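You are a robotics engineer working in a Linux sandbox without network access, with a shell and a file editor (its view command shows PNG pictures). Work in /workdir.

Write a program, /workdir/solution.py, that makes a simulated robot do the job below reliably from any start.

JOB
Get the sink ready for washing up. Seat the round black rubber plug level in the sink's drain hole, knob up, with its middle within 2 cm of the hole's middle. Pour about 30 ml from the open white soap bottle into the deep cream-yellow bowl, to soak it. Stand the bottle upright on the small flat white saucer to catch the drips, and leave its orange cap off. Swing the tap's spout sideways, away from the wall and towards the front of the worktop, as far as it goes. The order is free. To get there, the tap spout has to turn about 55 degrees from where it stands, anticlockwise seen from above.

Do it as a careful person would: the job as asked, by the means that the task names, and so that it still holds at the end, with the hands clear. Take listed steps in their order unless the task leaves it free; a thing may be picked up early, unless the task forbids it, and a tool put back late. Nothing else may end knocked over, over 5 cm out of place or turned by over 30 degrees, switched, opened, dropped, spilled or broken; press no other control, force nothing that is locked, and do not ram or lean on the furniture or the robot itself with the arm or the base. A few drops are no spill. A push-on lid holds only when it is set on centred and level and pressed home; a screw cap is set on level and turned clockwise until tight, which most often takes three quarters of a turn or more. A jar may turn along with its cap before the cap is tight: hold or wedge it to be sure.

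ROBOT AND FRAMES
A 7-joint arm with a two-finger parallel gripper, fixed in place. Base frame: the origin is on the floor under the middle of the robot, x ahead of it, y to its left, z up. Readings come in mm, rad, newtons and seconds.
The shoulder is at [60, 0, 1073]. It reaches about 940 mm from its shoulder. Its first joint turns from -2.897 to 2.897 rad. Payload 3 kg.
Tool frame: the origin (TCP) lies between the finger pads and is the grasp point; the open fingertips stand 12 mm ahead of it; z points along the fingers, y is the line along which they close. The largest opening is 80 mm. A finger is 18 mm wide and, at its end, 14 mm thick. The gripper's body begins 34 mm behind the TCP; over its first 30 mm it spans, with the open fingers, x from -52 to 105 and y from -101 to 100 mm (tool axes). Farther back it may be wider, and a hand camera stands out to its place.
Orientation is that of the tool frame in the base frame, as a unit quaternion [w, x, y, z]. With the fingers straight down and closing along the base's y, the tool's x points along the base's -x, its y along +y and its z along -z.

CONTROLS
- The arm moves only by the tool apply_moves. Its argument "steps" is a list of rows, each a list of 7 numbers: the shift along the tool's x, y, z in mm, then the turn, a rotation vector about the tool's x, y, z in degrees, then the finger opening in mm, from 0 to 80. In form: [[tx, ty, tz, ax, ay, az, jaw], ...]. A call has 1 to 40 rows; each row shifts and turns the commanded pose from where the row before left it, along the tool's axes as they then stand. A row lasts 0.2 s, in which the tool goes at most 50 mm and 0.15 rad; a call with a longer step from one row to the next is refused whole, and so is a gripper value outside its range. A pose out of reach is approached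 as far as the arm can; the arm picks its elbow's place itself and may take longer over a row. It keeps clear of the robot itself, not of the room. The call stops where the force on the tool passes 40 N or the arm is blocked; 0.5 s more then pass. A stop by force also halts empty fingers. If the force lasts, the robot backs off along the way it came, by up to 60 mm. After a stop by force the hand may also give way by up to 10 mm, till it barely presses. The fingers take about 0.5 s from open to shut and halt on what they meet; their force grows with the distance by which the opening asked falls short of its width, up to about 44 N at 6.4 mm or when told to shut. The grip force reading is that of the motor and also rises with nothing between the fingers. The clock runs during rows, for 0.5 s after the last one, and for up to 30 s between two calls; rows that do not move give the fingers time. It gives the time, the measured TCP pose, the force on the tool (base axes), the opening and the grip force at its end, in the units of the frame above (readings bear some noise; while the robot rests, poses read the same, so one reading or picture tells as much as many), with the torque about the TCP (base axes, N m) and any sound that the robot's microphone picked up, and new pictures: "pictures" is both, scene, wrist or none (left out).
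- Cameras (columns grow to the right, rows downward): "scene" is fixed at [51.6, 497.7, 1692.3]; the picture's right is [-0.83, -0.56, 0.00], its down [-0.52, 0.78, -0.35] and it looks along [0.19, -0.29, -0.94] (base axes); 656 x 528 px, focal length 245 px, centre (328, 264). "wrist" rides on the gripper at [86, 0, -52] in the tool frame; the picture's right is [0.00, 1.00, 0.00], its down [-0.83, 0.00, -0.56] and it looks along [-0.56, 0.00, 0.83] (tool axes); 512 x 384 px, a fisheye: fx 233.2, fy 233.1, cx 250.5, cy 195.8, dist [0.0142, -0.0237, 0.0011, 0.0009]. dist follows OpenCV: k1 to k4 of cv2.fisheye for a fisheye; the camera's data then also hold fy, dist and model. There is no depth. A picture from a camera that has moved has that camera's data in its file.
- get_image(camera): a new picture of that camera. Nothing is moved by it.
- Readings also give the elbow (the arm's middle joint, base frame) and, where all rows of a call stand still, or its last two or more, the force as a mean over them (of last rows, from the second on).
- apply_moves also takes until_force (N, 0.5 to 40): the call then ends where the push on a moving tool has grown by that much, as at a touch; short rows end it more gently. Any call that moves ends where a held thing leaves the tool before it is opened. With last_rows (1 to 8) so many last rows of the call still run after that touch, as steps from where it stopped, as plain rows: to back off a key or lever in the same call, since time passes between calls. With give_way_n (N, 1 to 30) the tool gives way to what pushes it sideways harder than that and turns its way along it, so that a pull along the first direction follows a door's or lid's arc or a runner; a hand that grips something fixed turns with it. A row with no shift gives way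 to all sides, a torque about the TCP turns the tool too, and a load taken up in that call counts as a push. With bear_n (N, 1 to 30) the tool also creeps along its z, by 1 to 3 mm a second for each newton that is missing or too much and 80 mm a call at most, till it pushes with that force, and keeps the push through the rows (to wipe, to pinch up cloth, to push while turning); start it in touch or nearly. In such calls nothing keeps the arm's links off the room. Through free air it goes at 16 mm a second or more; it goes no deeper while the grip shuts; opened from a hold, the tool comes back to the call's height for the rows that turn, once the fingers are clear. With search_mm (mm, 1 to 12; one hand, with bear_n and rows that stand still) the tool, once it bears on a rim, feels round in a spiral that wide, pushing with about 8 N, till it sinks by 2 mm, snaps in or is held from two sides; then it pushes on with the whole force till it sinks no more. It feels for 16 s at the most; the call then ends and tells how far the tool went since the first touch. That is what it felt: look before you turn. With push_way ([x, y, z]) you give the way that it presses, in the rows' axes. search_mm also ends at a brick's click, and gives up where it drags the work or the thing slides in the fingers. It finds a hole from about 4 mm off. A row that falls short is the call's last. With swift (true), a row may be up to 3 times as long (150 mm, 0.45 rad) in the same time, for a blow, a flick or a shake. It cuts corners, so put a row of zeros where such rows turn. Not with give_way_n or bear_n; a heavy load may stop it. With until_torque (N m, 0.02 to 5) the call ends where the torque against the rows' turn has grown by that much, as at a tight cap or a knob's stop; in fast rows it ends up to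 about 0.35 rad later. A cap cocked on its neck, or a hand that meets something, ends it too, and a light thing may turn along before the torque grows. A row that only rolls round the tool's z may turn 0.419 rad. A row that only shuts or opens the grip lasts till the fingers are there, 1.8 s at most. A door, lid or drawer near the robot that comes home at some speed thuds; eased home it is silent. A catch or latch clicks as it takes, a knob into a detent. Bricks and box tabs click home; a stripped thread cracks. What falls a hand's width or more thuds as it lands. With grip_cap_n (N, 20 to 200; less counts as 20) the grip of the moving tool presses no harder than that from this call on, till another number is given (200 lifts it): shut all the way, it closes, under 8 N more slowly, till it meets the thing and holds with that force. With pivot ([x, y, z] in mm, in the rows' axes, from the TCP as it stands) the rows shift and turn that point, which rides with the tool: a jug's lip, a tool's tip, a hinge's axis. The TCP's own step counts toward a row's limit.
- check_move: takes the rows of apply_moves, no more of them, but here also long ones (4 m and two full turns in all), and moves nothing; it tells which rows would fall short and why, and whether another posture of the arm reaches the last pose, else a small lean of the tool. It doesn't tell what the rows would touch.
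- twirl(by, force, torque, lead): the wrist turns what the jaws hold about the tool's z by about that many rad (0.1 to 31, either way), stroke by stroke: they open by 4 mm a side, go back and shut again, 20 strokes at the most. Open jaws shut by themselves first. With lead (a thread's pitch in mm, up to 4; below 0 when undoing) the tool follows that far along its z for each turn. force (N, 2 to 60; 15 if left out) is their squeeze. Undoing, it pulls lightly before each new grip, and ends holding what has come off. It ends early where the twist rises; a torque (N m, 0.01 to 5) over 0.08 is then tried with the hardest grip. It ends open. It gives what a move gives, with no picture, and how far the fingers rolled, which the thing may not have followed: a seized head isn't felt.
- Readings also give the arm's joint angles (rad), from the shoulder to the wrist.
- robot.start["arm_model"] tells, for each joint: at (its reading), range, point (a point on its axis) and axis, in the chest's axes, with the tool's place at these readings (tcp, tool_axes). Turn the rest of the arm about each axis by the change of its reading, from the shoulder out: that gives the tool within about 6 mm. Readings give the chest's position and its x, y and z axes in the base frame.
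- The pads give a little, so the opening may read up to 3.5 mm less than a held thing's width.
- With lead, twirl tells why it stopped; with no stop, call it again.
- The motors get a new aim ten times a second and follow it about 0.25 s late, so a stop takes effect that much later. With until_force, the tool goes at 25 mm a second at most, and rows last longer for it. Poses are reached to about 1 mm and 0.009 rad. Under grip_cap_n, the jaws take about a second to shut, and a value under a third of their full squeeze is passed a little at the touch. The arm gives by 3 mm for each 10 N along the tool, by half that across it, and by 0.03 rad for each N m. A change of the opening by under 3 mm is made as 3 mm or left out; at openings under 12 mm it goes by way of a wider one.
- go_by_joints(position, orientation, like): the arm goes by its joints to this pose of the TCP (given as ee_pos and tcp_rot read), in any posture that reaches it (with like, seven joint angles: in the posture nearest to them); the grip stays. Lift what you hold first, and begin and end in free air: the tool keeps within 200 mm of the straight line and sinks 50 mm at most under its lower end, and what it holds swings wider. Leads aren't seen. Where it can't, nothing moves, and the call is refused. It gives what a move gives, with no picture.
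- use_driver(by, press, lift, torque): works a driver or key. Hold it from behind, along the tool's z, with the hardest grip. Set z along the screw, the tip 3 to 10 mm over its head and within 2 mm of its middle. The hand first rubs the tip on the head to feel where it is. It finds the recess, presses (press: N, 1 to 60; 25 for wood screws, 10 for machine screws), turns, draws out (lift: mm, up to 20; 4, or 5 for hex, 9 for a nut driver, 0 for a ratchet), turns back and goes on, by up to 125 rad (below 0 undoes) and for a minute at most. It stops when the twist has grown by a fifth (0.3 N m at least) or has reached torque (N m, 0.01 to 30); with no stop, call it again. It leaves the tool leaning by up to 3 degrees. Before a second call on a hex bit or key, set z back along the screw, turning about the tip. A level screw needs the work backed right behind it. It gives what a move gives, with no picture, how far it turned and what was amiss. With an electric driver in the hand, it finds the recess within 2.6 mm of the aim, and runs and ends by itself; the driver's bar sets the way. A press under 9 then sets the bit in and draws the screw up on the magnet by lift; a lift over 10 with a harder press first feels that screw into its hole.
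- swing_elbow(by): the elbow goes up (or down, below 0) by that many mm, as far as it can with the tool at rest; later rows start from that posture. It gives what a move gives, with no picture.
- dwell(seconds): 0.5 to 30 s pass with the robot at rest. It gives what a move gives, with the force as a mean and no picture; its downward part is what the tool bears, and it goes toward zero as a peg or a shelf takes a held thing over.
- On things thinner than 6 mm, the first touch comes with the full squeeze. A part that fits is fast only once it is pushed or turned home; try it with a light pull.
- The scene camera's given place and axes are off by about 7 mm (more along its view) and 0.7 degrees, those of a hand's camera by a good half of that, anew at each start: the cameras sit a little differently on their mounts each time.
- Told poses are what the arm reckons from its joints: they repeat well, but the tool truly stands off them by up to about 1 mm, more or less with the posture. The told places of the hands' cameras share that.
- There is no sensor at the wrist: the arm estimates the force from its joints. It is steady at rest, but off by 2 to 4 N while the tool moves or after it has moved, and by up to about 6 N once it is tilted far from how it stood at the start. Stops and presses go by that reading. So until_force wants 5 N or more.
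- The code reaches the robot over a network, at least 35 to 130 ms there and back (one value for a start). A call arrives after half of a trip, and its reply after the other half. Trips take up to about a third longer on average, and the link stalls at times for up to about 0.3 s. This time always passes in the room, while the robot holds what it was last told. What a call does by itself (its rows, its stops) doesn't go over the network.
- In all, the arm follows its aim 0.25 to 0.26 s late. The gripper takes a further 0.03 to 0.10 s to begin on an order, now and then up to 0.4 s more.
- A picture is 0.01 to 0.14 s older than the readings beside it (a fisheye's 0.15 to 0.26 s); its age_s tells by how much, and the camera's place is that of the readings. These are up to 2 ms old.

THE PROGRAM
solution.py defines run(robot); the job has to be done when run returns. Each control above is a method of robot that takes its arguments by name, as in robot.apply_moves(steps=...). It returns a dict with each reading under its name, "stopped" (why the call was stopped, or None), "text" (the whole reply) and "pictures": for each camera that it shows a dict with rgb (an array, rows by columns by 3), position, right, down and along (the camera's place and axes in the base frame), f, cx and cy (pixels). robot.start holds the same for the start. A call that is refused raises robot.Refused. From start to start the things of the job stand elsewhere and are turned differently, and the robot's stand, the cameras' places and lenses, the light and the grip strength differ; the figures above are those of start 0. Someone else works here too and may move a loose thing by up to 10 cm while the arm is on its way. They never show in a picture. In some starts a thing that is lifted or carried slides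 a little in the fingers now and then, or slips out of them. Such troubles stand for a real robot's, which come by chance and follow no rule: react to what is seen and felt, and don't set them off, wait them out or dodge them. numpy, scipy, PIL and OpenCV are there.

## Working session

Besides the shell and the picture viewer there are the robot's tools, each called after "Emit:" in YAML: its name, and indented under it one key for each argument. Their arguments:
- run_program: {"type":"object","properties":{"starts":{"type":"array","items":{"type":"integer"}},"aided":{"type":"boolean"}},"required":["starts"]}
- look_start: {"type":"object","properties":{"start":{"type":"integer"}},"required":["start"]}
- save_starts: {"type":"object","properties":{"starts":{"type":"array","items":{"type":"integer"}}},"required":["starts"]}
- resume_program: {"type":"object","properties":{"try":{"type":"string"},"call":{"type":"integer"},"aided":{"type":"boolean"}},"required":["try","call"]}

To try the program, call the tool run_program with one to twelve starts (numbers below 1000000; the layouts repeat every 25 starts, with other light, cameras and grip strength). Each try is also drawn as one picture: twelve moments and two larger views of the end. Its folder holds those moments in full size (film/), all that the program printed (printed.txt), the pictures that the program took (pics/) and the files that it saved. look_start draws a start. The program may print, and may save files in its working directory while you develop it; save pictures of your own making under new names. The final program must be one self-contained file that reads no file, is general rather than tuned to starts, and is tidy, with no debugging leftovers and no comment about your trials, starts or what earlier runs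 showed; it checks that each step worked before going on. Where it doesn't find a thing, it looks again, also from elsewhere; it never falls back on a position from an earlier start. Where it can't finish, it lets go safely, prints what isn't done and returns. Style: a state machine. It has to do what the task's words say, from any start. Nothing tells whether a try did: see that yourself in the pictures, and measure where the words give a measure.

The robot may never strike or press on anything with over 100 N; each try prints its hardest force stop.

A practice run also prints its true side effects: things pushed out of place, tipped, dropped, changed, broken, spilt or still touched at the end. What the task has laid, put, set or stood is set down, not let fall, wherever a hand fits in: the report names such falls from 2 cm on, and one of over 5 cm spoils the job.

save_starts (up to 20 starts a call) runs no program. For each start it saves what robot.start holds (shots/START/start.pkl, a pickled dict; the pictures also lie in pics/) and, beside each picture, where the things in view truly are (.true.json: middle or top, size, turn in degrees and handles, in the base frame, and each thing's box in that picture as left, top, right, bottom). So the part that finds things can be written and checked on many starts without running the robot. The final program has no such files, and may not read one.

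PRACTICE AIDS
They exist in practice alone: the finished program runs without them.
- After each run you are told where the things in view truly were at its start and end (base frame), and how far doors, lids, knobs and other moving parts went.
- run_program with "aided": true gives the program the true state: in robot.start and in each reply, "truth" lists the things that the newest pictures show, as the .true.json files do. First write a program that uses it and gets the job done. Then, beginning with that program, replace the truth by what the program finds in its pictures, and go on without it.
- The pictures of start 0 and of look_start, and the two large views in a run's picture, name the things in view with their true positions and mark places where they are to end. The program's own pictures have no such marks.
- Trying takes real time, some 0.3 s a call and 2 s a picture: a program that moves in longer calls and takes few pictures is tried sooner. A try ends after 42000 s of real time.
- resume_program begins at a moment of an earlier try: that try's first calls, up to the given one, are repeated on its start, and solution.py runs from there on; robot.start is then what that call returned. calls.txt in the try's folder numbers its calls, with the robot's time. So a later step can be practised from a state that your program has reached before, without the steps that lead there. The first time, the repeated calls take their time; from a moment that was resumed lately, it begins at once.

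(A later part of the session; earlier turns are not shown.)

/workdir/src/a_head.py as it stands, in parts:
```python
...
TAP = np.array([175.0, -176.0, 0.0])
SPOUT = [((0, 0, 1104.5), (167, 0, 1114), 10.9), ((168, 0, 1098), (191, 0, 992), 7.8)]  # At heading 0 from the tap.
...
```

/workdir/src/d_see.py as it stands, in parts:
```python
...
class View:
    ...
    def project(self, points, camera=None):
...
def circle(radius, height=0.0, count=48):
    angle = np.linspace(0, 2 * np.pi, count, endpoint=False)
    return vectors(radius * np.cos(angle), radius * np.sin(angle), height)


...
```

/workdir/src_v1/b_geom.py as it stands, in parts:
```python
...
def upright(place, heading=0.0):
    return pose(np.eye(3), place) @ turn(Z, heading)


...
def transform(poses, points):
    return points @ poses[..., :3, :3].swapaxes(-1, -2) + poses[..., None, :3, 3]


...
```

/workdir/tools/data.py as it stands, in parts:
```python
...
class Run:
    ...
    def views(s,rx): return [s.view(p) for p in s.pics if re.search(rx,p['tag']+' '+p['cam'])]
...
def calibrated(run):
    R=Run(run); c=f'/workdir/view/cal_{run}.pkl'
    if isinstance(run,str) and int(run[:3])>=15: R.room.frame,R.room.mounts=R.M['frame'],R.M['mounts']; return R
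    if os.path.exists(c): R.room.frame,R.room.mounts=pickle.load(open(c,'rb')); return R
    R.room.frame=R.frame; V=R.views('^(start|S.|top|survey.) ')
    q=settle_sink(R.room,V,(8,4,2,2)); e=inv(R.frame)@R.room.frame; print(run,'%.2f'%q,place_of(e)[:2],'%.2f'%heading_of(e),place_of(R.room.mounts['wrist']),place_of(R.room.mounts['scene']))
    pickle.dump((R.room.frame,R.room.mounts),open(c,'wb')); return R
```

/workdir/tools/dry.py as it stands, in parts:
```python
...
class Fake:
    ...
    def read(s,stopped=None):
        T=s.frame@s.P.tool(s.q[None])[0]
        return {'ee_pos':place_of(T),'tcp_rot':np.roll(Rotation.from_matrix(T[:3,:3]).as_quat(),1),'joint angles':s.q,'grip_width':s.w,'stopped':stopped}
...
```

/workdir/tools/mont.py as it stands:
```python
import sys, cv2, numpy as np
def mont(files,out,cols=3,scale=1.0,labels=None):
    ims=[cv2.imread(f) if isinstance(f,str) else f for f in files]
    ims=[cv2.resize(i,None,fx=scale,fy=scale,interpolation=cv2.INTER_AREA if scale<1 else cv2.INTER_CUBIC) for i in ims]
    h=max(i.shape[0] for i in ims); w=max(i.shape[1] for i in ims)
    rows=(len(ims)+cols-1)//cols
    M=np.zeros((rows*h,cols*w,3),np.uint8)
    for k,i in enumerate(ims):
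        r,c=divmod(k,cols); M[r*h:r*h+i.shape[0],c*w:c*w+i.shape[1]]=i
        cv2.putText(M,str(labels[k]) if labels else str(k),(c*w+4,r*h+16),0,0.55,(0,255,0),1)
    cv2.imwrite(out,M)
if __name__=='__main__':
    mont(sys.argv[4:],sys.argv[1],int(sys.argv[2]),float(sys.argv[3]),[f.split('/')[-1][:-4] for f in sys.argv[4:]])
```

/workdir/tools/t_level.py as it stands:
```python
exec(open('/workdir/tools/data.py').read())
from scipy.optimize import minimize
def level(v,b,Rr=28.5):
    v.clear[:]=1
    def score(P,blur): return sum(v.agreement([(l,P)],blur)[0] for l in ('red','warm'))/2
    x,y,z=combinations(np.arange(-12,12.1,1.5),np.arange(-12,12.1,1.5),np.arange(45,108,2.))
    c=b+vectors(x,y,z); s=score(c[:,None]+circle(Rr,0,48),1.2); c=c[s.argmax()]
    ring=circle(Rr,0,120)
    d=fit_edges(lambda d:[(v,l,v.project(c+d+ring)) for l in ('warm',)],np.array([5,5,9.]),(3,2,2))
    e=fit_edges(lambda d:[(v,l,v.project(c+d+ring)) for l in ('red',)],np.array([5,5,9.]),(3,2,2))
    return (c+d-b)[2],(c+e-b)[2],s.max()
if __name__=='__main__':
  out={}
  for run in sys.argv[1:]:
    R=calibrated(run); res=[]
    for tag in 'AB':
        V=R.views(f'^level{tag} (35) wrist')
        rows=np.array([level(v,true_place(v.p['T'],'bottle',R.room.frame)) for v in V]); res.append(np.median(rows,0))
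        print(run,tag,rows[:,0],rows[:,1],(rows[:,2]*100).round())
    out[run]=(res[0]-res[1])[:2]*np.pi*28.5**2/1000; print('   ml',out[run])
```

Emit:
run_program:
  starts: [13,14,16,19,20,22,23,24,4,5,11,1]
  aided: true

```text
start 13: the program ran to its end; ended at 382 s after 289 calls; force stops 0; side effects: none; picture: runs/017_start13/film.png
truly, at the start (base frame, mm): sink plug middle [619.0, 413.0, 915.0], turned 170.0 degrees; kitchen sink bowl top [294.0, 608.0, 749.0], turned -135.0 degrees; dish soap bottle middle [494.0, 461.0, 996.0], turned -128.0 degrees; yellow cereal bowl middle [549.0, 269.0, 932.0], turned 43.0 degrees; saucer middle [650.0, 32.0, 912.0], turned -33.0 degrees; tap spout middle [465.0, 608.0, 1085.0], turned to 20.0 degrees (shut -10.0, open 75.0)
truly, at the end (base frame, mm): sink plug middle [293.0, 608.0, 776.0], turned 70.0 degrees; kitchen sink bowl top [294.0, 608.0, 749.0], turned -135.0 degrees; dish soap bottle middle [651.0, 36.0, 1002.0], turned -180.0 degrees; yellow cereal bowl middle [549.0, 269.0, 932.0], turned 43.0 degrees; saucer middle [650.0, 32.0, 912.0], turned -33.0 degrees; tap spout middle [498.0, 545.0, 1085.0], turned to 75.0 degrees (shut -10.0, open 75.0); lid middle [750.0, 354.0, 910.0], turned -135.0 degrees; kettle lid middle [1058.0, 184.0, 1126.0], turned to -0.0 degrees (shut 0.0, open 80.0)
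truly, parts that move: tap spout turns from -10 (shut) to 75 (open) degrees: 20 at the start, 19.7 to 75 on the way, 75 at the end; kitchen tap lever turns from 0 (shut) to 28 (open) degrees: -0 at the start, -0 to -0 on the way, 0 at the end; kettle lid turns from 0 (shut) to 80 (open) degrees: -0 at the start, -0 to -0 on the way, -0 at the end; kettle switch turns from 0 (shut) to 14 (open) degrees: 0 at the start, 0 to 0 on the way, 0 at the end
Poured about 28 ml.
All done.

start 14: the program ran to its end; ended at 317 s after 259 calls; force stops 0; side effects: none; picture: runs/017_start14/film.png
truly, at the start (base frame, mm): sink plug middle [409.0, 221.0, 915.0], turned 52.0 degrees; kitchen sink bowl top [294.0, 537.0, 749.0], turned -135.0 degrees; dish soap bottle middle [634.0, 278.0, 996.0], turned 106.0 degrees; yellow cereal bowl middle [536.0, 132.0, 932.0], turned -128.0 degrees; saucer middle [763.0, -70.0, 912.0], turned -80.0 degrees; tap spout middle [465.0, 537.0, 1085.0], turned to 20.0 degrees (shut -10.0, open 75.0); kitchen tap lever middle [536.0, 466.0, 1000.0], turned to -0.0 degrees (shut 0.0, open 28.0); sink wall cupboard flap middle [335.0, 526.0, 1719.0], turned to 0.0 degrees (shut 0.0, open 88.0)
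truly, at the end (base frame, mm): sink plug middle [294.0, 537.0, 777.0], turned 90.0 degrees; kitchen sink bowl top [294.0, 537.0, 749.0], turned -135.0 degrees; dish soap bottle middle [760.0, -69.0, 1002.0], turned 76.0 degrees; yellow cereal bowl middle [536.0, 132.0, 932.0], turned -128.0 degrees; saucer middle [763.0, -70.0, 912.0], turned -80.0 degrees; tap spout middle [498.0, 474.0, 1085.0], turned to 75.0 degrees (shut -10.0, open 75.0); kettle lid middle [1058.0, 114.0, 1126.0], turned to -0.0 degrees (shut 0.0, open 80.0); electric kettle middle [1062.0, 82.0, 1021.0], turned -83.0 degrees; kettle switch middle [1070.0, 10.0, 938.0], turned to 0.0 degrees (shut 0.0, open 14.0); lid middle [750.0, 283.0, 910.0], turned -135.0 degrees; kettle base middle [1058.0, 113.0, 911.0], turned -83.0 degrees
truly, parts that move: tap spout turns from -10 (shut) to 75 (open) degrees: 20 at the start, 20 to 75 on the way, 75 at the end; kitchen tap lever turns from 0 (shut) to 28 (open) degrees: -0 at the start, -0 to -0 on the way, -0 at the end; sink wall cupboard flap turns from 0 (shut) to 88 (open) degrees: 0 at the start, 0 to 0 on the way, 0 at the end; kettle lid turns from 0 (shut) to 80 (open) degrees: -0 at the start, -0 to -0 on the way, -0 at the end; kettle switch turns from 0 (shut) to 14 (open) degrees: 0 at the start, 0 to 0 on the way, 0 at the end
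Poured about 31 ml.
All done.

start 16: the program ran to its end; ended at 312 s after 261 calls; force stops 0; side effects: none; picture: runs/017_start16/film.png
truly, at the start (base frame, mm): sink plug middle [620.0, -153.0, 915.0], turned -101.0 degrees; kitchen sink bowl top [638.0, 72.0, 749.0], turned -180.0 degrees; dish soap bottle middle [756.0, -366.0, 996.0], turned 178.0 degrees; yellow cereal bowl middle [528.0, -416.0, 932.0], turned 63.0 degrees; saucer middle [493.0, -615.0, 912.0], turned -36.0 degrees; tap spout middle [759.0, -49.0, 1085.0], turned to 20.0 degrees (shut -10.0, open 75.0)
truly, at the end (base frame, mm): sink plug middle [638.0, 72.0, 776.0], turned -101.0 degrees; kitchen sink bowl top [638.0, 72.0, 749.0], turned -180.0 degrees; dish soap bottle middle [490.0, -612.0, 1002.0], turned 169.0 degrees; yellow cereal bowl middle [528.0, -416.0, 932.0], turned 63.0 degrees; saucer middle [493.0, -615.0, 912.0], turned -36.0 degrees; tap spout middle [737.0, -117.0, 1085.0], turned to 75.0 degrees (shut -10.0, open 75.0); lid middle [780.0, -430.0, 910.0], turned -180.0 degrees; kettle lid middle [878.0, -768.0, 1126.0], turned to -0.0 degrees (shut 0.0, open 80.0)
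truly, parts that move: tap spout turns from -10 (shut) to 75 (open) degrees: 20 at the start, 19.9 to 75 on the way, 75 at the end; kitchen tap lever turns from 0 (shut) to 28 (open) degrees: -0 at the start, -0 to -0 on the way, -0 at the end; kettle lid turns from 0 (shut) to 80 (open) degrees: -0 at the start, -0 to -0 on the way, -0 at the end; dishwasher program dial turns from 0 (shut) to 240 (open) degrees: 0 at the start, 0 to 0 on the way, 0 at the end; kettle switch turns from 0 (shut) to 14 (open) degrees: 0 at the start, 0 to 0 on the way, 0 at the end
Poured about 33 ml.
All done.

start 19: the program ran to its end; ended at 600 s after 404 calls; force stops 0; side effects: none; picture: runs/017_start19/film.png
truly, at the start (base frame, mm): sink plug middle [435.0, 499.0, 915.0], turned -69.0 degrees; kitchen sink bowl top [82.0, 750.0, 749.0], turned -135.0 degrees; dish soap bottle middle [496.0, 408.0, 996.0], turned -160.0 degrees; yellow cereal bowl middle [367.0, 319.0, 932.0], turned -90.0 degrees; saucer middle [657.0, 151.0, 912.0], turned -127.0 degrees; tap spout middle [253.0, 749.0, 1085.0], turned to 20.0 degrees (shut -10.0, open 75.0)
truly, at the end (base frame, mm): sink plug middle [82.0, 750.0, 777.0], turned 178.0 degrees; kitchen sink bowl top [82.0, 750.0, 749.0], turned -135.0 degrees; dish soap bottle middle [654.0, 153.0, 1002.0], turned 165.0 degrees; yellow cereal bowl middle [367.0, 319.0, 932.0], turned -90.0 degrees; saucer middle [657.0, 151.0, 912.0], turned -127.0 degrees; tap spout middle [286.0, 686.0, 1085.0], turned to 75.0 degrees (shut -10.0, open 75.0); kettle lid middle [846.0, 326.0, 1126.0], turned to -0.0 degrees (shut 0.0, open 80.0); electric kettle middle [849.0, 294.0, 1021.0], turned -83.0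 degrees; kettle switch middle [858.0, 222.0, 938.0], turned to 0.0 degrees (shut 0.0, open 14.0); kettle base middle [846.0, 325.0, 911.0], turned -83.0 degrees; lid middle [537.0, 495.0, 910.0], turned -135.0 degrees
truly, parts that move: tap spout turns from -10 (shut) to 75 (open) degrees: 20 at the start, 20 to 75 on the way, 75 at the end; kitchen tap lever turns from 0 (shut) to 28 (open) degrees: -0 at the start, -0 to -0 on the way, -0 at the end; kettle lid turns from 0 (shut) to 80 (open) degrees: -0 at the start, -0 to -0 on the way, -0 at the end; kettle switch turns from 0 (shut) to 14 (open) degrees: 0 at the start, 0 to 0 on the way, 0 at the end; sink cupboard door turns from 0 (shut) to 95 (open) degrees: 0 at the start, 0 to 0 on the way, 0 at the end
Poured about 31 ml.
swing_spout: stopped in row 3: the force on the tool changed by as much as was asked; the commanded pose now l
swing_spout: stopped in row 4: the force on the tool changed by as much as was asked; the commanded pose now l
swing_spout: stopped in row 4: the force on the tool changed by as much as was asked; the commanded pose now l
swing_spout: stopped in row 4: the force on the tool changed by as much as was asked; the commanded pose now l
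swing_spout: stopped in row 4: the force on the tool changed by as much as was asked; the commanded pose now l
swing_spout: stopped in row 3: the force on the tool changed by as much as was asked; the commanded pose now l
swing_spout: stopped in row 3: the force on the tool changed by as much as was asked; the commanded pose now l
Not done: swinging the spout to the front

start 20: the program ran to its end; ended at 428 s after 342 calls; force stops 0; side effects: none; picture: runs/017_start20/film.png
truly, at the start (base frame, mm): sink plug middle [429.0, 494.0, 915.0], turned -126.0 degrees; kitchen sink bowl top [294.0, 679.0, 749.0], turned -135.0 degrees; dish soap bottle middle [602.0, 626.0, 996.0], turned 163.0 degrees; yellow cereal bowl middle [631.0, 351.0, 932.0], turned 55.0 degrees; saucer middle [803.0, 134.0, 912.0], turned -37.0 degrees; tap spout middle [465.0, 678.0, 1085.0], turned to 20.0 degrees (shut -10.0, open 75.0)
truly, at the end (base frame, mm): sink plug middle [293.0, 679.0, 776.0], turned -108.0 degrees; kitchen sink bowl top [294.0, 679.0, 749.0], turned -135.0 degrees; dish soap bottle middle [797.0, 134.0, 1002.0], turned 168.0 degrees; yellow cereal bowl middle [631.0, 351.0, 932.0], turned 55.0 degrees; saucer middle [803.0, 134.0, 912.0], turned -37.0 degrees; tap spout middle [498.0, 615.0, 1085.0], turned to 75.0 degrees (shut -10.0, open 75.0); kettle lid middle [1058.0, 255.0, 1126.0], turned to -0.0 degrees (shut 0.0, open 80.0); electric kettle middle [1062.0, 223.0, 1021.0], turned -83.0 degrees; kettle switch middle [1070.0, 151.0, 938.0], turned to 0.0 degrees (shut 0.0, open 14.0); kettle base middle [1058.0, 255.0, 911.0], turned -83.0 degrees; lid middle [750.0, 424.0, 910.0], turned -135.0 degrees; kettle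 plug middle [1036.0, 400.0, 918.0], turned -12.0 degrees
truly, parts that move: tap spout turns from -10 (shut) to 75 (open) degrees: 20 at the start, 19.1 to 75 on the way, 75 at the end; kitchen tap lever turns from 0 (shut) to 28 (open) degrees: -0 at the start, -0 to -0 on the way, -0 at the end; kettle lid turns from 0 (shut) to 80 (open) degrees: -0 at the start, -0 to -0 on the way, -0 at the end; kettle switch turns from 0 (shut) to 14 (open) degrees: 0 at the start, 0 to 0 on the way, 0 at the end
Poured about 31 ml.
grasp: the fingers have shut to 0 mm, which is not on the plug
All done.

start 22: the program ran to its end; ended at 343 s after 257 calls; force stops 0; side effects: none; picture: runs/017_start22/film.png
truly, at the start (base frame, mm): sink plug middle [515.0, 426.0, 915.0], turned 43.0 degrees; kitchen sink bowl top [223.0, 608.0, 749.0], turned -135.0 degrees; dish soap bottle middle [587.0, 492.0, 996.0], turned 38.0 degrees; yellow cereal bowl middle [505.0, 146.0, 932.0], turned -130.0 degrees; saucer middle [800.0, -34.0, 912.0], turned -180.0 degrees; tap spout middle [395.0, 608.0, 1085.0], turned to 20.0 degrees (shut -10.0, open 75.0); kitchen tap lever middle [465.0, 537.0, 1000.0], turned to -0.0 degrees (shut 0.0, open 28.0)
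truly, at the end (base frame, mm): sink plug middle [223.0, 608.0, 776.0], turned -129.0 degrees; kitchen sink bowl top [223.0, 608.0, 749.0], turned -135.0 degrees; dish soap bottle middle [797.0, -35.0, 1002.0], turned -7.0 degrees; yellow cereal bowl middle [505.0, 146.0, 932.0], turned -129.0 degrees; saucer middle [800.0, -34.0, 912.0], turned -180.0 degrees; tap spout middle [427.0, 545.0, 1085.0], turned to 75.0 degrees (shut -10.0, open 75.0); kettle lid middle [987.0, 184.0, 1126.0], turned to -0.0 degrees (shut 0.0, open 80.0); kettle switch middle [1000.0, 81.0, 938.0], turned to 0.0 degrees (shut 0.0, open 14.0); electric kettle middle [991.0, 153.0, 1021.0], turned -83.0 degrees; kettle base middle [987.0, 184.0, 911.0], turned -83.0 degrees
truly, parts that move: tap spout turns from -10 (shut) to 75 (open) degrees: 20 at the start, 20 to 75 on the way, 75 at the end; kitchen tap lever turns from 0 (shut) to 28 (open) degrees: -0 at the start, -0 to -0 on the way, -0 at the end; kettle lid turns from 0 (shut) to 80 (open) degrees: -0 at the start, -0 to -0 on the way, -0 at the end; kettle switch turns from 0 (shut) to 14 (open) degrees: 0 at the start, 0 to 0 on the way, 0 at the end
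Poured about 31 ml.
All done.

start 23: the program ran to its end; ended at 316 s after 259 calls; force stops 0; side effects: none; picture: runs/017_start23/film.png
truly, at the start (base frame, mm): sink plug middle [455.0, 274.0, 915.0], turned -178.0 degrees; kitchen sink bowl top [294.0, 537.0, 749.0], turned -135.0 degrees; dish soap bottle middle [695.0, 384.0, 996.0], turned -127.0 degrees; yellow cereal bowl middle [575.0, 146.0, 932.0], turned 123.0 degrees; saucer middle [745.0, 48.0, 912.0], turned -82.0 degrees; tap spout middle [465.0, 537.0, 1085.0], turned to 20.0 degrees (shut -10.0, open 75.0)
truly, at the end (base frame, mm): sink plug middle [294.0, 536.0, 776.0], turned -166.0 degrees; kitchen sink bowl top [294.0, 537.0, 749.0], turned -135.0 degrees; dish soap bottle middle [740.0, 49.0, 1002.0], turned -135.0 degrees; yellow cereal bowl middle [575.0, 146.0, 932.0], turned 123.0 degrees; saucer middle [745.0, 48.0, 912.0], turned -82.0 degrees; tap spout middle [498.0, 474.0, 1085.0], turned to 75.0 degrees (shut -10.0, open 75.0); kettle lid middle [1058.0, 114.0, 1126.0], turned to -0.0 degrees (shut 0.0, open 80.0); lid middle [749.0, 283.0, 910.0], turned -135.0 degrees; electric kettle middle [1062.0, 82.0, 1021.0], turned -83.0 degrees; kettle switch middle [1070.0, 10.0, 938.0], turned to 0.0 degrees (shut 0.0, open 14.0); kettle base middle [1058.0, 113.0, 911.0], turned -83.0 degrees
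truly, parts that move: tap spout turns from -10 (shut) to 75 (open) degrees: 20 at the start, 19.7 to 75 on the way, 75 at the end; kitchen tap lever turns from 0 (shut) to 28 (open) degrees: -0 at the start, -0 to -0 on the way, -0 at the end; kettle lid turns from 0 (shut) to 80 (open) degrees: -0 at the start, -0 to -0 on the way, -0 at the end; kettle switch turns from 0 (shut) to 14 (open) degrees: 0 at the start, 0 to 0 on the way, 0 at the end
Poured about 29 ml.
All done.

start 24: the program ran to its end; ended at 366 s after 283 calls; force stops 0; side effects: none; picture: runs/017_start24/film.png
truly, at the start (base frame, mm): sink plug middle [407.0, 307.0, 915.0], turned 176.0 degrees; kitchen sink bowl top [223.0, 608.0, 749.0], turned -135.0 degrees; dish soap bottle middle [585.0, 453.0, 996.0], turned -120.0 degrees; yellow cereal bowl middle [576.0, 274.0, 932.0], turned -123.0 degrees; saucer middle [733.0, -123.0, 912.0], turned 147.0 degrees; tap spout middle [395.0, 608.0, 1085.0], turned to 20.0 degrees (shut -10.0, open 75.0); sink wall cupboard flap middle [265.0, 596.0, 1719.0], turned to 0.0 degrees (shut 0.0, open 88.0)
truly, at the end (base frame, mm): sink plug middle [222.0, 607.0, 776.0], turned 159.0 degrees; kitchen sink bowl top [223.0, 608.0, 749.0], turned -135.0 degrees; dish soap bottle middle [727.0, -118.0, 1002.0], turned -165.0 degrees; yellow cereal bowl middle [576.0, 274.0, 932.0], turned -123.0 degrees; saucer middle [733.0, -123.0, 912.0], turned 147.0 degrees; tap spout middle [427.0, 545.0, 1085.0], turned to 75.0 degrees (shut -10.0, open 75.0); kettle switch middle [1000.0, 81.0, 938.0], turned to 0.0 degrees (shut 0.0, open 14.0); kettle lid middle [987.0, 185.0, 1126.0], turned to -0.0 degrees (shut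 0.0, open 80.0); hob power key middle [955.0, -392.0, 906.0], slid to -0.0 (shut 0.0, open 2.0); electric kettle middle [991.0, 153.0, 1021.0], turned -83.0 degrees
truly, parts that move: tap spout turns from -10 (shut) to 75 (open) degrees: 20 at the start, 20 to 75 on the way, 75 at the end; sink wall cupboard flap turns from 0 (shut) to 88 (open) degrees: 0 at the start, 0 to 0 on the way, 0 at the end; kitchen tap lever turns from 0 (shut) to 28 (open) degrees: -0 at the start, -0 to -0 on the way, -0 at the end; kettle lid turns from 0 (shut) to 80 (open) degrees: -0 at the start, -0 to -0 on the way, -0 at the end; kettle switch turns from 0 (shut) to 14 (open) degrees: 0 at the start, 0 to 0 on the way, 0 at the end; hob power key slides from 0 (shut) to 2 (open) mm: -0 at the start, -0 to -0 on the way, -0 at the end; hob minus key slides from 0 (shut) to 2 (open) mm: -0 at the start, -0 to -0 on the way, -0 at the end; hob plus key slides from 0 (shut) to 2 (open) mm: -0 at the start, -0 to -0 on the way, -0 at the end
Poured about 30 ml.
Once more: the plug has been moved.
All done.

start 4: the program ran to its end; ended at 413 s after 330 calls; force stops 0; side effects: none; picture: runs/017_start4/film.png
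truly, at the start (base frame, mm): sink plug middle [477.0, 312.0, 915.0], turned 142.0 degrees; kitchen sink bowl top [223.0, 537.0, 749.0], turned -135.0 degrees; dish soap bottle middle [515.0, 461.0, 996.0], turned 164.0 degrees; yellow cereal bowl middle [523.0, 122.0, 932.0], turned -176.0 degrees; saucer middle [797.0, -26.0, 912.0], turned -132.0 degrees; tap spout middle [395.0, 537.0, 1085.0], turned to 20.0 degrees (shut -10.0, open 75.0)
truly, at the end (base frame, mm): sink plug middle [223.0, 538.0, 777.0], turned -161.0 degrees; kitchen sink bowl top [223.0, 537.0, 749.0], turned -135.0 degrees; dish soap bottle middle [798.0, -31.0, 1002.0], turned 102.0 degrees; yellow cereal bowl middle [523.0, 122.0, 932.0], turned -176.0 degrees; saucer middle [797.0, -26.0, 912.0], turned -133.0 degrees; tap spout middle [427.0, 474.0, 1085.0], turned to 75.0 degrees (shut -10.0, open 75.0); kettle lid middle [987.0, 114.0, 1126.0], turned to -0.0 degrees (shut 0.0, open 80.0); electric kettle middle [991.0, 82.0, 1021.0], turned -83.0 degrees; kettle switch middle [1000.0, 10.0, 938.0], turned to 0.0 degrees (shut 0.0, open 14.0); kettle base middle [987.0, 113.0, 911.0], turned -83.0 degrees; lid middle [679.0, 283.0, 910.0], turned -135.0 degrees; kettle plug middle [966.0, 258.0, 918.0], turned -12.0 degrees; kettle cord middle [1086.0, 151.0, 906.0]
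truly, parts that move: tap spout turns from -10 (shut) to 75 (open) degrees: 20 at the start, 20 to 75 on the way, 75 at the end; kitchen tap lever turns from 0 (shut) to 28 (open) degrees: -0 at the start, -0 to -0 on the way, -0 at the end; kettle lid turns from 0 (shut) to 80 (open) degrees: -0 at the start, -0 to -0 on the way, -0 at the end; kettle switch turns from 0 (shut) to 14 (open) degrees: 0 at the start, 0 to 0 on the way, 0 at the end
Poured about 30 ml.
Once more: the plug has been moved.
All done.

start 5: the program ran to its end; ended at 387 s after 288 calls; force stops 0; side effects: none; picture: runs/017_start5/film.png
truly, at the start (base frame, mm): sink plug middle [242.0, 533.0, 915.0], turned 33.0 degrees; kitchen sink bowl top [82.0, 750.0, 749.0], turned -135.0 degrees; dish soap bottle middle [483.0, 538.0, 996.0], turned 41.0 degrees; yellow cereal bowl middle [397.0, 368.0, 932.0], turned 123.0 degrees; saucer middle [610.0, 103.0, 912.0], turned -162.0 degrees; tap spout middle [253.0, 749.0, 1085.0], turned to 20.0 degrees (shut -10.0, open 75.0)
truly, at the end (base frame, mm): dish soap bottle middle [606.0, 108.0, 1002.0], turned 30.0 degrees; yellow cereal bowl middle [397.0, 368.0, 932.0], turned 123.0 degrees; saucer middle [610.0, 103.0, 912.0], turned -162.0 degrees; tap spout middle [286.0, 686.0, 1085.0], turned to 75.0 degrees (shut -10.0, open 75.0); kettle lid middle [846.0, 326.0, 1126.0], turned to -0.0 degrees (shut 0.0, open 80.0); kettle switch middle [858.0, 222.0, 938.0], turned to 0.0 degrees (shut 0.0, open 14.0); electric kettle middle [849.0, 294.0, 1021.0], turned -83.0 degrees; kettle base middle [846.0, 325.0, 911.0], turned -83.0 degrees; dishwasher program dial middle [405.0, 49.0, 760.0], turned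 to 0.0 degrees (shut 0.0, open 240.0)
truly, parts that move: tap spout turns from -10 (shut) to 75 (open) degrees: 20 at the start, 19.7 to 75 on the way, 75 at the end; kitchen tap lever turns from 0 (shut) to 28 (open) degrees: -0 at the start, -0 to -0 on the way, -0 at the end; kettle lid turns from 0 (shut) to 80 (open) degrees: -0 at the start, -0 to -0 on the way, -0 at the end; kettle switch turns from 0 (shut) to 14 (open) degrees: 0 at the start, 0 to 0 on the way, 0 at the end; dishwasher program dial turns from 0 (shut) to 240 (open) degrees: 0 at the start, 0 to 0 on the way, 0 at the end; sink cupboard door turns from 0 (shut) to 95 (open) degrees: 0 at the start, 0 to 0 on the way, 0 at the end
Poured about 42 ml.
Once more: the plug has been moved.
All done.

start 11: the program ran to its end; ended at 317 s after 250 calls; force stops 0; side effects: none; picture: runs/017_start11/film.png
truly, at the start (base frame, mm): sink plug middle [429.0, 313.0, 915.0], turned -64.0 degrees; kitchen sink bowl top [365.0, 608.0, 749.0], turned -135.0 degrees; dish soap bottle middle [715.0, 326.0, 996.0], turned -25.0 degrees; yellow cereal bowl middle [552.0, 231.0, 932.0], turned -41.0 degrees; saucer middle [897.0, -130.0, 912.0], turned -177.0 degrees; tap spout middle [536.0, 608.0, 1085.0], turned to 20.0 degrees (shut -10.0, open 75.0)
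truly, at the end (base frame, mm): sink plug middle [365.0, 607.0, 776.0], turned -41.0 degrees; kitchen sink bowl top [365.0, 608.0, 749.0], turned -135.0 degrees; dish soap bottle middle [893.0, -130.0, 1002.0], turned -87.0 degrees; yellow cereal bowl middle [552.0, 231.0, 932.0], turned -41.0 degrees; saucer middle [897.0, -130.0, 912.0], turned -177.0 degrees; tap spout middle [569.0, 545.0, 1085.0], turned to 75.0 degrees (shut -10.0, open 75.0); kettle switch middle [1141.0, 81.0, 938.0], turned to 0.0 degrees (shut 0.0, open 14.0); kettle lid middle [1128.0, 184.0, 1126.0], turned to -0.0 degrees (shut 0.0, open 80.0); electric kettle middle [1132.0, 153.0, 1021.0], turned -83.0 degrees; hob power key middle [1096.0, -392.0, 906.0], slid to -0.0 (shut 0.0, open 2.0)
truly, parts that move: tap spout turns from -10 (shut) to 75 (open) degrees: 20 at the start, 20 to 75 on the way, 75 at the end; kitchen tap lever turns from 0 (shut) to 28 (open) degrees: -0 at the start, -0 to -0 on the way, -0 at the end; kettle lid turns from 0 (shut) to 80 (open) degrees: -0 at the start, -0 to -0 on the way, -0 at the end; hob minus key slides from 0 (shut) to 2 (open) mm: -0 at the start, -0 to -0 on the way, -0 at the end; hob plus key slides from 0 (shut) to 2 (open) mm: -0 at the start, -0 to -0 on the way, -0 at the end; kettle switch turns from 0 (shut) to 14 (open) degrees: 0 at the start, 0 to 0 on the way, 0 at the end; hob power key slides from 0 (shut) to 2 (open) mm: -0 at the start, -0 to -0 on the way, -0 at the end; dishwasher program dial turns from 0 (shut) to 240 (open) degrees: 0 at the start, 0 to 0 on the way, 0 at the end
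Poured about 29 ml.
All done.

start 1: the program ran to its end; ended at 351 s after 267 calls; force stops 0; side effects: none; picture: runs/017_start1/film.png
truly, at the start (base frame, mm): sink plug middle [335.0, 324.0, 915.0], turned -60.0 degrees; kitchen sink bowl top [223.0, 608.0, 749.0], turned -135.0 degrees; dish soap bottle middle [550.0, 484.0, 996.0], turned 104.0 degrees; yellow cereal bowl middle [478.0, 192.0, 932.0], turned -106.0 degrees; saucer middle [629.0, -33.0, 912.0], turned -154.0 degrees; tap spout middle [395.0, 608.0, 1085.0], turned to 20.0 degrees (shut -10.0, open 75.0); kitchen tap lever middle [465.0, 537.0, 1000.0], turned to -0.0 degrees (shut 0.0, open 28.0)
truly, at the end (base frame, mm): sink plug middle [222.0, 608.0, 776.0], turned 78.0 degrees; kitchen sink bowl top [223.0, 608.0, 749.0], turned -135.0 degrees; dish soap bottle middle [626.0, -35.0, 1002.0], turned 58.0 degrees; yellow cereal bowl middle [478.0, 192.0, 932.0], turned -106.0 degrees; saucer middle [629.0, -33.0, 912.0], turned -154.0 degrees; tap spout middle [427.0, 545.0, 1085.0], turned to 75.0 degrees (shut -10.0, open 75.0); kettle lid middle [987.0, 184.0, 1126.0], turned to -0.0 degrees (shut 0.0, open 80.0)
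truly, parts that move: tap spout turns from -10 (shut) to 75 (open) degrees: 20 at the start, 20 to 75 on the way, 75 at the end; kitchen tap lever turns from 0 (shut) to 28 (open) degrees: -0 at the start, -0 to -0 on the way, -0 at the end; kettle lid turns from 0 (shut) to 80 (open) degrees: -0 at the start, -0 to -0 on the way, -0 at the end; kettle switch turns from 0 (shut) to 14 (open) degrees: 0 at the start, 0 to 0 on the way, 0 at the end; dishwasher program dial turns from 0 (shut) to 240 (open) degrees: 0 at the start, 0 to 0 on the way, 0 at the end
Poured about 32 ml.
All done.
```

```bash
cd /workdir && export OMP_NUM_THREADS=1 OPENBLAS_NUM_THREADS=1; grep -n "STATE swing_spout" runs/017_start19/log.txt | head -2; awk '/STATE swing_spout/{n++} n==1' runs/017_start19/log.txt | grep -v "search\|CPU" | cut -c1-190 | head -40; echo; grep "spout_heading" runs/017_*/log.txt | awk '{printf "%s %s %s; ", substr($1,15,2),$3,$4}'
```

```text
293:STATE swing_spout spout
330:STATE swing_spout spout
STATE swing_spout spout
222 swing_spout apply2 t 276.0 p [-14.   15.7 895.4] z [ 12 -12 -98] F [ 0.3  0.3 -1.1] w 69.9 0.2   
223 swing_spout apply13 t 279.2 p [-114.4   15.9 1175.3] z [ 12 -12 -98] F [ 1.6  0.  -1.2] w 69.9 0.0   
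224 swing_spout go_by0 t 280.8 p [ -22.8  -19.2 1161. ] z [ 22 -22 -95] F [0.3 0.8 0.1] w 69.9 0.1 q [ 93  34   1  57 -18  90  94]  
225 swing_spout go_by0 t 282.0 p [  36.3  -45.2 1173.4] z [ 36 -35 -87] F [1.9 0.2 2. ] w 69.9 0.1 q [ 99  43 -15  46 -20  91  86]  
226 swing_spout apply7 t 285.8 p [  67.6  -72.2 1103.7] z [ 36 -34 -87] F [ 1.3 -0.6  2.5] w 69.9 0.1   
227 swing_spout apply2 t 287.2 p [  67.   -72.  1103.1] z [ 37 -34 -87] F [-0.4 -0.6  2.6] w 21.7 44.0   
229 swing_spout apply2 t 289.5 p [  67.   -72.9 1104. ] z [ 37 -34 -87] F [ 2.  -1.1  1.7] w 28.5 0.1   
230 swing_spout apply40 t 298.1 p [  25.9 -181.7 1104.7] z [ 50   1 -87] F [0.4 2.  0. ] w 28.9 0.6   
231 swing_spout apply17 t 301.0 p [  29.1 -203.7 1105.5] z [ 49  11 -87] F [ 2.   4.3 -0.3] w 28.9 2.0   STOP stopped in row 11: the force on the tool changed by as much as was asked; the co
232 swing_spout apply2 t 303.0 p [  29.2 -203.6 1105.5] z [ 49  11 -87] F [1.3 0.1 0.2] w 70.3 0.1   
233 swing_spout apply7 t 305.0 p [ -10.5 -214.  1173.7] z [ 48  12 -87] F [ 0.7 -1.1  0.7] w 70.3 0.1   
STATE choose spout
STATE survey spout
234 survey apply2 t 306.2 p [ -10.7 -214.1 1174.8] z [ 48  11 -87] F [ 0.5 -1.2  0.6] w 80.2 0.0   
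235 survey go_by0 t 308.3 p [-170.9 -150.1 1229.9] z [   0    0 -100] F [0.1 1.1 0.7] w 80.2 0.0 q [ 88  -7   1 104   0  83  44]  
237 survey get_i0 t 309.4 p [-170.4 -150.2 1229.6] z [   0    0 -100] F [-0.   1.   0.4] w 80.2 0.1  pic68 
238 survey go_by0 t 311.9 p [-111.4 -424.1 1275.4] z [ 11 -11 -99] F [-0.4 -0.1 -0.3] w 80.2 0.0 q [ 73 -23 -10 113 -12  86  17]  
239 survey go_by0 t 313.2 p [-170.  -649.6 1199.8] z [   0    0 -100] F [ 0.8  0.6 -0.3] w 80.2 0.0 q [ 61 -34 -27 128 -15  83  -6]  
241 survey get_i0 t 314.3 p [-170.  -649.  1200.1] z [   0    0 -100] F [0.6 0.6 0.1] w 80.2 0.0  pic69 
242 survey go_by0 t 316.5 p [-128.6 -522.9 1216.2] z [  2  29 -96] F [ 0.8  0.1 -1.3] w 80.2 0.1 q [ 52 -26 -13 124  12  82  38]  
243 survey go_by0 t 319.1 p [ -90.2 -400.2 1230.1] z [  0  61 -80] F [-0.1  1.1 -2.3] w 80.2 0.0 q [ 44 -19   0 121  38  81  83]  
245 survey get_i0 t 320.2 p [ -90.  -400.2 1230.1] z [  0  61 -80] F [-0.1  1.1 -2.3] w 80.2 0.1  pic70 
247 survey get_i0 t 321.4 p [ -90.  -400.2 1230.1] z [  0  61 -80] F [-0.1  1.1 -2.3] w 80.2 0.0  pic71 
   spout_heading 173.5 0.25
   plug_in_drain [ -1.3  -0.8 763. ] tilt 0.6 true [  0.5   2.  763. ] 0
FRAME err [-0.5 -2.   0. ] -0.02 [ 2.9  2.3 -2.5]
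STATE choose None

1/ 135.5 0.44; 1/ 189.5 0.37; 11 135.5 0.41; 11 188.5 0.32; 13 134.5 0.34; 13 189.0 0.30; 14 136.5 0.34; 14 189.5 0.27; 16 134.5 0.63; 16 190.0 0.44; 19 136.5 0.46; 19 173.5 0.25; 19 173.0 0.25; 19 173.5 0.27; 19 173.5 0.26; 19 173.5 0.24; 19 173.5 0.24; 19 173.5 0.25; 19 173.0 0.25; 20 135.0 0.47; 20 134.5 0.47; 20 188.5 0.21; 22 135.0 0.41; 22 189.5 0.31; 23 135.0 0.39; 23 189.5 0.32; 24 135.5 0.41; 24 189.5 0.26; 4/ 136.5 0.44; 4/ 189.5 0.35; 5/ 134.5 0.48; 5/ 190.0 0.23; 
```

```bash
cd /workdir && export OMP_NUM_THREADS=1 OPENBLAS_NUM_THREADS=1 && for s in 13 14 16 19 20 22 23 24 4 5 11 1; do echo -n "$s: "; grep -E "soap_in_bowl|neck_warmth" runs/017_start$s/log.txt | awk '/neck/{t=$4; next} {printf "%s ", $2} END{print " last tilt",t}' | sed 's/\(0.0 \)\{3,\}/0.. /'; done; python tools/t_level.py $(for s in 13 14 16 19 20 22 23 24 4 5 11 1; do echo 017_start$s; done) 2>&1 | grep -v "^017.* [A] " | cut -c1-150
```

```text
13: 0.. 2.8 2.6 2.4 2.5 21.2 21.3 25.4 27.8  last tilt 78.2
14: 0.. 1.0 4.3 9.2 8.8 16.5 16.7 16.6 16.6 24.7 24.7 30.8  last tilt 79.1
16: 0.. 5.0 4.3 13.8 17.2 17.3 17.4 17.3 24.7 24.6 24.8 33.0  last tilt 82.3
19: 0.. 2.6 3.1 8.7 14.2 17.5 17.5 17.4 17.5 24.3 24.6 24.6 30.8  last tilt 78.2
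20: 0.. 4.5 4.5 3.0 13.1 10.5 20.2 20.2 20.2 27.2 27.2 27.1 31.2  last tilt 79.2
22: 0.. 1.0 8.0 14.0 18.0 18.1 18.0 18.1 25.9 25.8 30.8  last tilt 79.4
23: 0.. 1.1 4.2 4.2 4.2 18.8 21.8 24.3 25.1 26.6 29.4  last tilt 82.4
24: 0.. 2.5 3.7 5.9 10.5 10.5 10.5 10.4 23.8 23.8 26.9 26.9 30.2  last tilt 81.2
4: 0.. 2.5 6.3 12.5 12.5 17.2 17.3 17.3 17.3 20.6 20.5 30.1  last tilt 84.1
5: 0.. 3.7 7.7 12.8 17.7 17.6 20.1 20.1 20.1 20.1 20.1 20.2 41.6  last tilt 82.6
11: 0.. 3.9 5.7 16.1 17.8 19.9 19.9 19.9 19.9 29.0  last tilt 77.9
1: 0.. 3.5 4.4 10.6 16.0 15.9 15.7 17.3 22.9 26.3 26.2 32.3  last tilt 82.4
017_start13 B [82.1 81.9 81.1] [83.2 83.2 82.5] [97. 97. 97.]
   ml [26.8 25.9]
017_start14 B [76.4 74.4 76. ] [77.4 75.3 76.9] [97. 75. 97.]
   ml [32.1 29.7]
017_start16 B [60.2 59.3 60.4] [61.7 59.  61.8] [97. 87. 97.]
   ml [33.8 28.4]
017_start19 B [80.3 79.4 80. ] [81.  80.1 81. ] [96. 97. 96.]
   ml [33.8 32.5]
017_start20 B [83.5 81.6 83.4] [84.9 82.5 84.8] [97. 97. 97.]
   ml [29.6 27.9]
017_start22 B [73.5 73.  72. ] [74.1 73.5 72.2] [97. 97. 96.]
   ml [32.9 27.1]
017_start23 B [63.5 63.3 63.8] [64.3 64.3 64.6] [97. 97. 97.]
   ml [28.2 26.4]
017_start24 B [64.9 63.3 64.8] [65.6 63.  65.3] [97. 95. 96.]
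   ml [42.2 28.7]
017_start4 B [55.  55.4 55.2] [54.5 54.7 54.9] [96. 96. 96.]
   ml [38.6 28.5]
017_start5 B [59.8 58.7 59.9] [61.2 60.4 61.4] [97. 79. 97.]
   ml [30.2 30. ]
017_start11 B [81.8 81.  81. ] [83.3 82.6 81.7] [97. 97. 88.]
   ml [28.1 23.3]
017_start1 B [56.7 56.9 56.3] [56.9 57.2 56.9] [97. 97. 96.]
   ml [39.9 25.4]
```

```bash
cd /workdir && export OMP_NUM_THREADS=1 OPENBLAS_NUM_THREADS=1 && cat tools/data.py && cat > /tmp/s.py <<'E'
exec(open('/workdir/tools/data.py').read())
from mont import mont
ims=[];lab=[]
for run,ns in (('017_start19',(68,70,71)),('017_start20',None)):
    R=calibrated(run); V=R.views('^survey'); V=[v for v in V if v.p['n'] in ns] if ns else [V[-4],V[-2],V[-1]]
    for v in V:
        im=cv2.imread(v.p['file']).copy(); 
        for h,c in ((190,(0,255,0)),(173.5,(0,0,255))):
            for a,b,r in SPOUT:
                for p in v.project(transform(upright(TAP,h),np.linspace(a,b,9))): cv2.circle(im,tuple(int(x) for x in p),1,c,-1)
        ims.append(cv2.resize(im,(512,384))); lab.append(str(v.p['n']))
mont(ims,'view/a.png',3,1.0,lab)
E
python /tmp/s.py
```

```text
import sys,pickle,glob,re,time; sys.path.insert(0,'/workdir/tools')
from mont import mont; import show, common
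for f in ('a_head','b_geom','c_plan','d_see','e_arm'): exec(compile(open(f'/workdir/src/{f}.py').read(),f,'exec'))
np.set_printoptions(precision=1,suppress=True,linewidth=200)
NAMES={'bottle':'dish soap bottle','bowl':'yellow cereal bowl','saucer':'saucer','plug':'sink plug','cap':'lid'}
def true_frame(T): k=T['kitchen sink bowl']; return upright([*k['top'][:2],0],k['yaw']+180)
def true_place(T,name,frame): x=T[NAMES[name]]; return transform(inv(frame),np.array([[*x['centre'][:2],x['foot_top_z'][0]]]))[0]
class Run:
    def __init__(s,run):
        s.run=run; s.room=Room((0,0,0))
        if isinstance(run,int):
            d,T=common.load(run); s.start=d; s.pics=[dict(p,cam=c,tag='start',tool=tool_in(d),q=d['joint angles'],width=d['grip_width'],T=T) for c,p in d['pictures'].items()]
        elif run.startswith('008'):
            D=pickle.load(open(f'/workdir/runs/{run}/pics.pkl','rb')); s.start=common.load(int(run[9:]))[0]
            s.pics=[dict(p,tool=tool_in(dict(ee_pos=p['ee'],tcp_rot=p['rot'])),width=80) for p in D['pics']]
            T={}
            for p in s.pics: T.update(p['T'] if isinstance(p['T'],dict) else {x['name']:x for x in p['T']}); p['T']=dict(T)
        else:
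            M=s.M=show.pics(run); s.start=M['start']; s.pics=[p for p in M['pics'] if 'file' in p]
        s.frame=true_frame(s.pics[-1]['T']) if s.pics[-1]['T'] else s.M['frame']; s.planner=Planner(s.start,s.room)
        s.room.mast=pose(np.eye(3),[p for p in s.pics if p['cam']=='scene'][0]['position'])
    def view(s,p):
        if 'rgb' not in p: p['rgb']=cv2.imread(p['file'])[...,::-1].copy()
        tool=inv(s.room.frame)@p['tool']
        if p['cam']=='wrist': b=sight_balls(p['width']); balls=(transform(tool,b[:,:3]),b[:,3])
        else: c,r=s.planner.balls(np.array([p['q']]),p['width']); balls=(c[0],r+12)
        v=View(p,s.room,p['tool'],balls); v.p=p; return v
    def views(s,rx): return [s.view(p) for p in s.pics if re.search(rx,p['tag']+' '+p['cam'])]
def draw(v,edges=(),scale=1,mask=True,crop=None):
    im=v.lens['rgb'][...,::-1].copy()
    if mask: im=(im*(0.45+0.55*v.clear[...,None])).astype('u1')
    im=cv2.resize(im,None,fx=scale,fy=scale,interpolation=cv2.INTER_CUBIC); allp=[]
    for layer,pts in edges:
        for u in v.project(pts).reshape(-1,2):
            u=(u+.5)*scale-.5
            if np.abs(u).max()<9000: cv2.circle(im,(int(round(u[0])),int(round(u[1]))),1 if scale>1 else 0,{'warm':(255,0,0),'light':(0,255,0),'red':(0,0,255)}[layer],-1); allp.append(u)
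    if crop:
        c=(np.min(allp,0)+np.max(allp,0))/2; im=cv2.getRectSubPix(im,(crop,crop),(float(round(c[0])),float(round(c[1]))))
    return im
R8=[f'008_start{s}' for s in (0,3,5,7,9,10,13,15,17,18,19,21)]
R13=['010_start8']+[f'013_start{s}' for s in (4,6,11,13,20)]
import os
def calibrated(run):
    R=Run(run); c=f'/workdir/view/cal_{run}.pkl'
    if isinstance(run,str) and int(run[:3])>=15: R.room.frame,R.room.mounts=R.M['frame'],R.M['mounts']; return R
    if os.path.exists(c): R.room.frame,R.room.mounts=pickle.load(open(c,'rb')); return R
    R.room.frame=R.frame; V=R.views('^(start|S.|top|survey.) ')
    q=settle_sink(R.room,V,(8,4,2,2)); e=inv(R.frame)@R.room.frame; print(run,'%.2f'%q,place_of(e)[:2],'%.2f'%heading_of(e),place_of(R.room.mounts['wrist']),place_of(R.room.mounts['scene']))
    pickle.dump((R.room.frame,R.room.mounts),open(c,'wb')); return R
```

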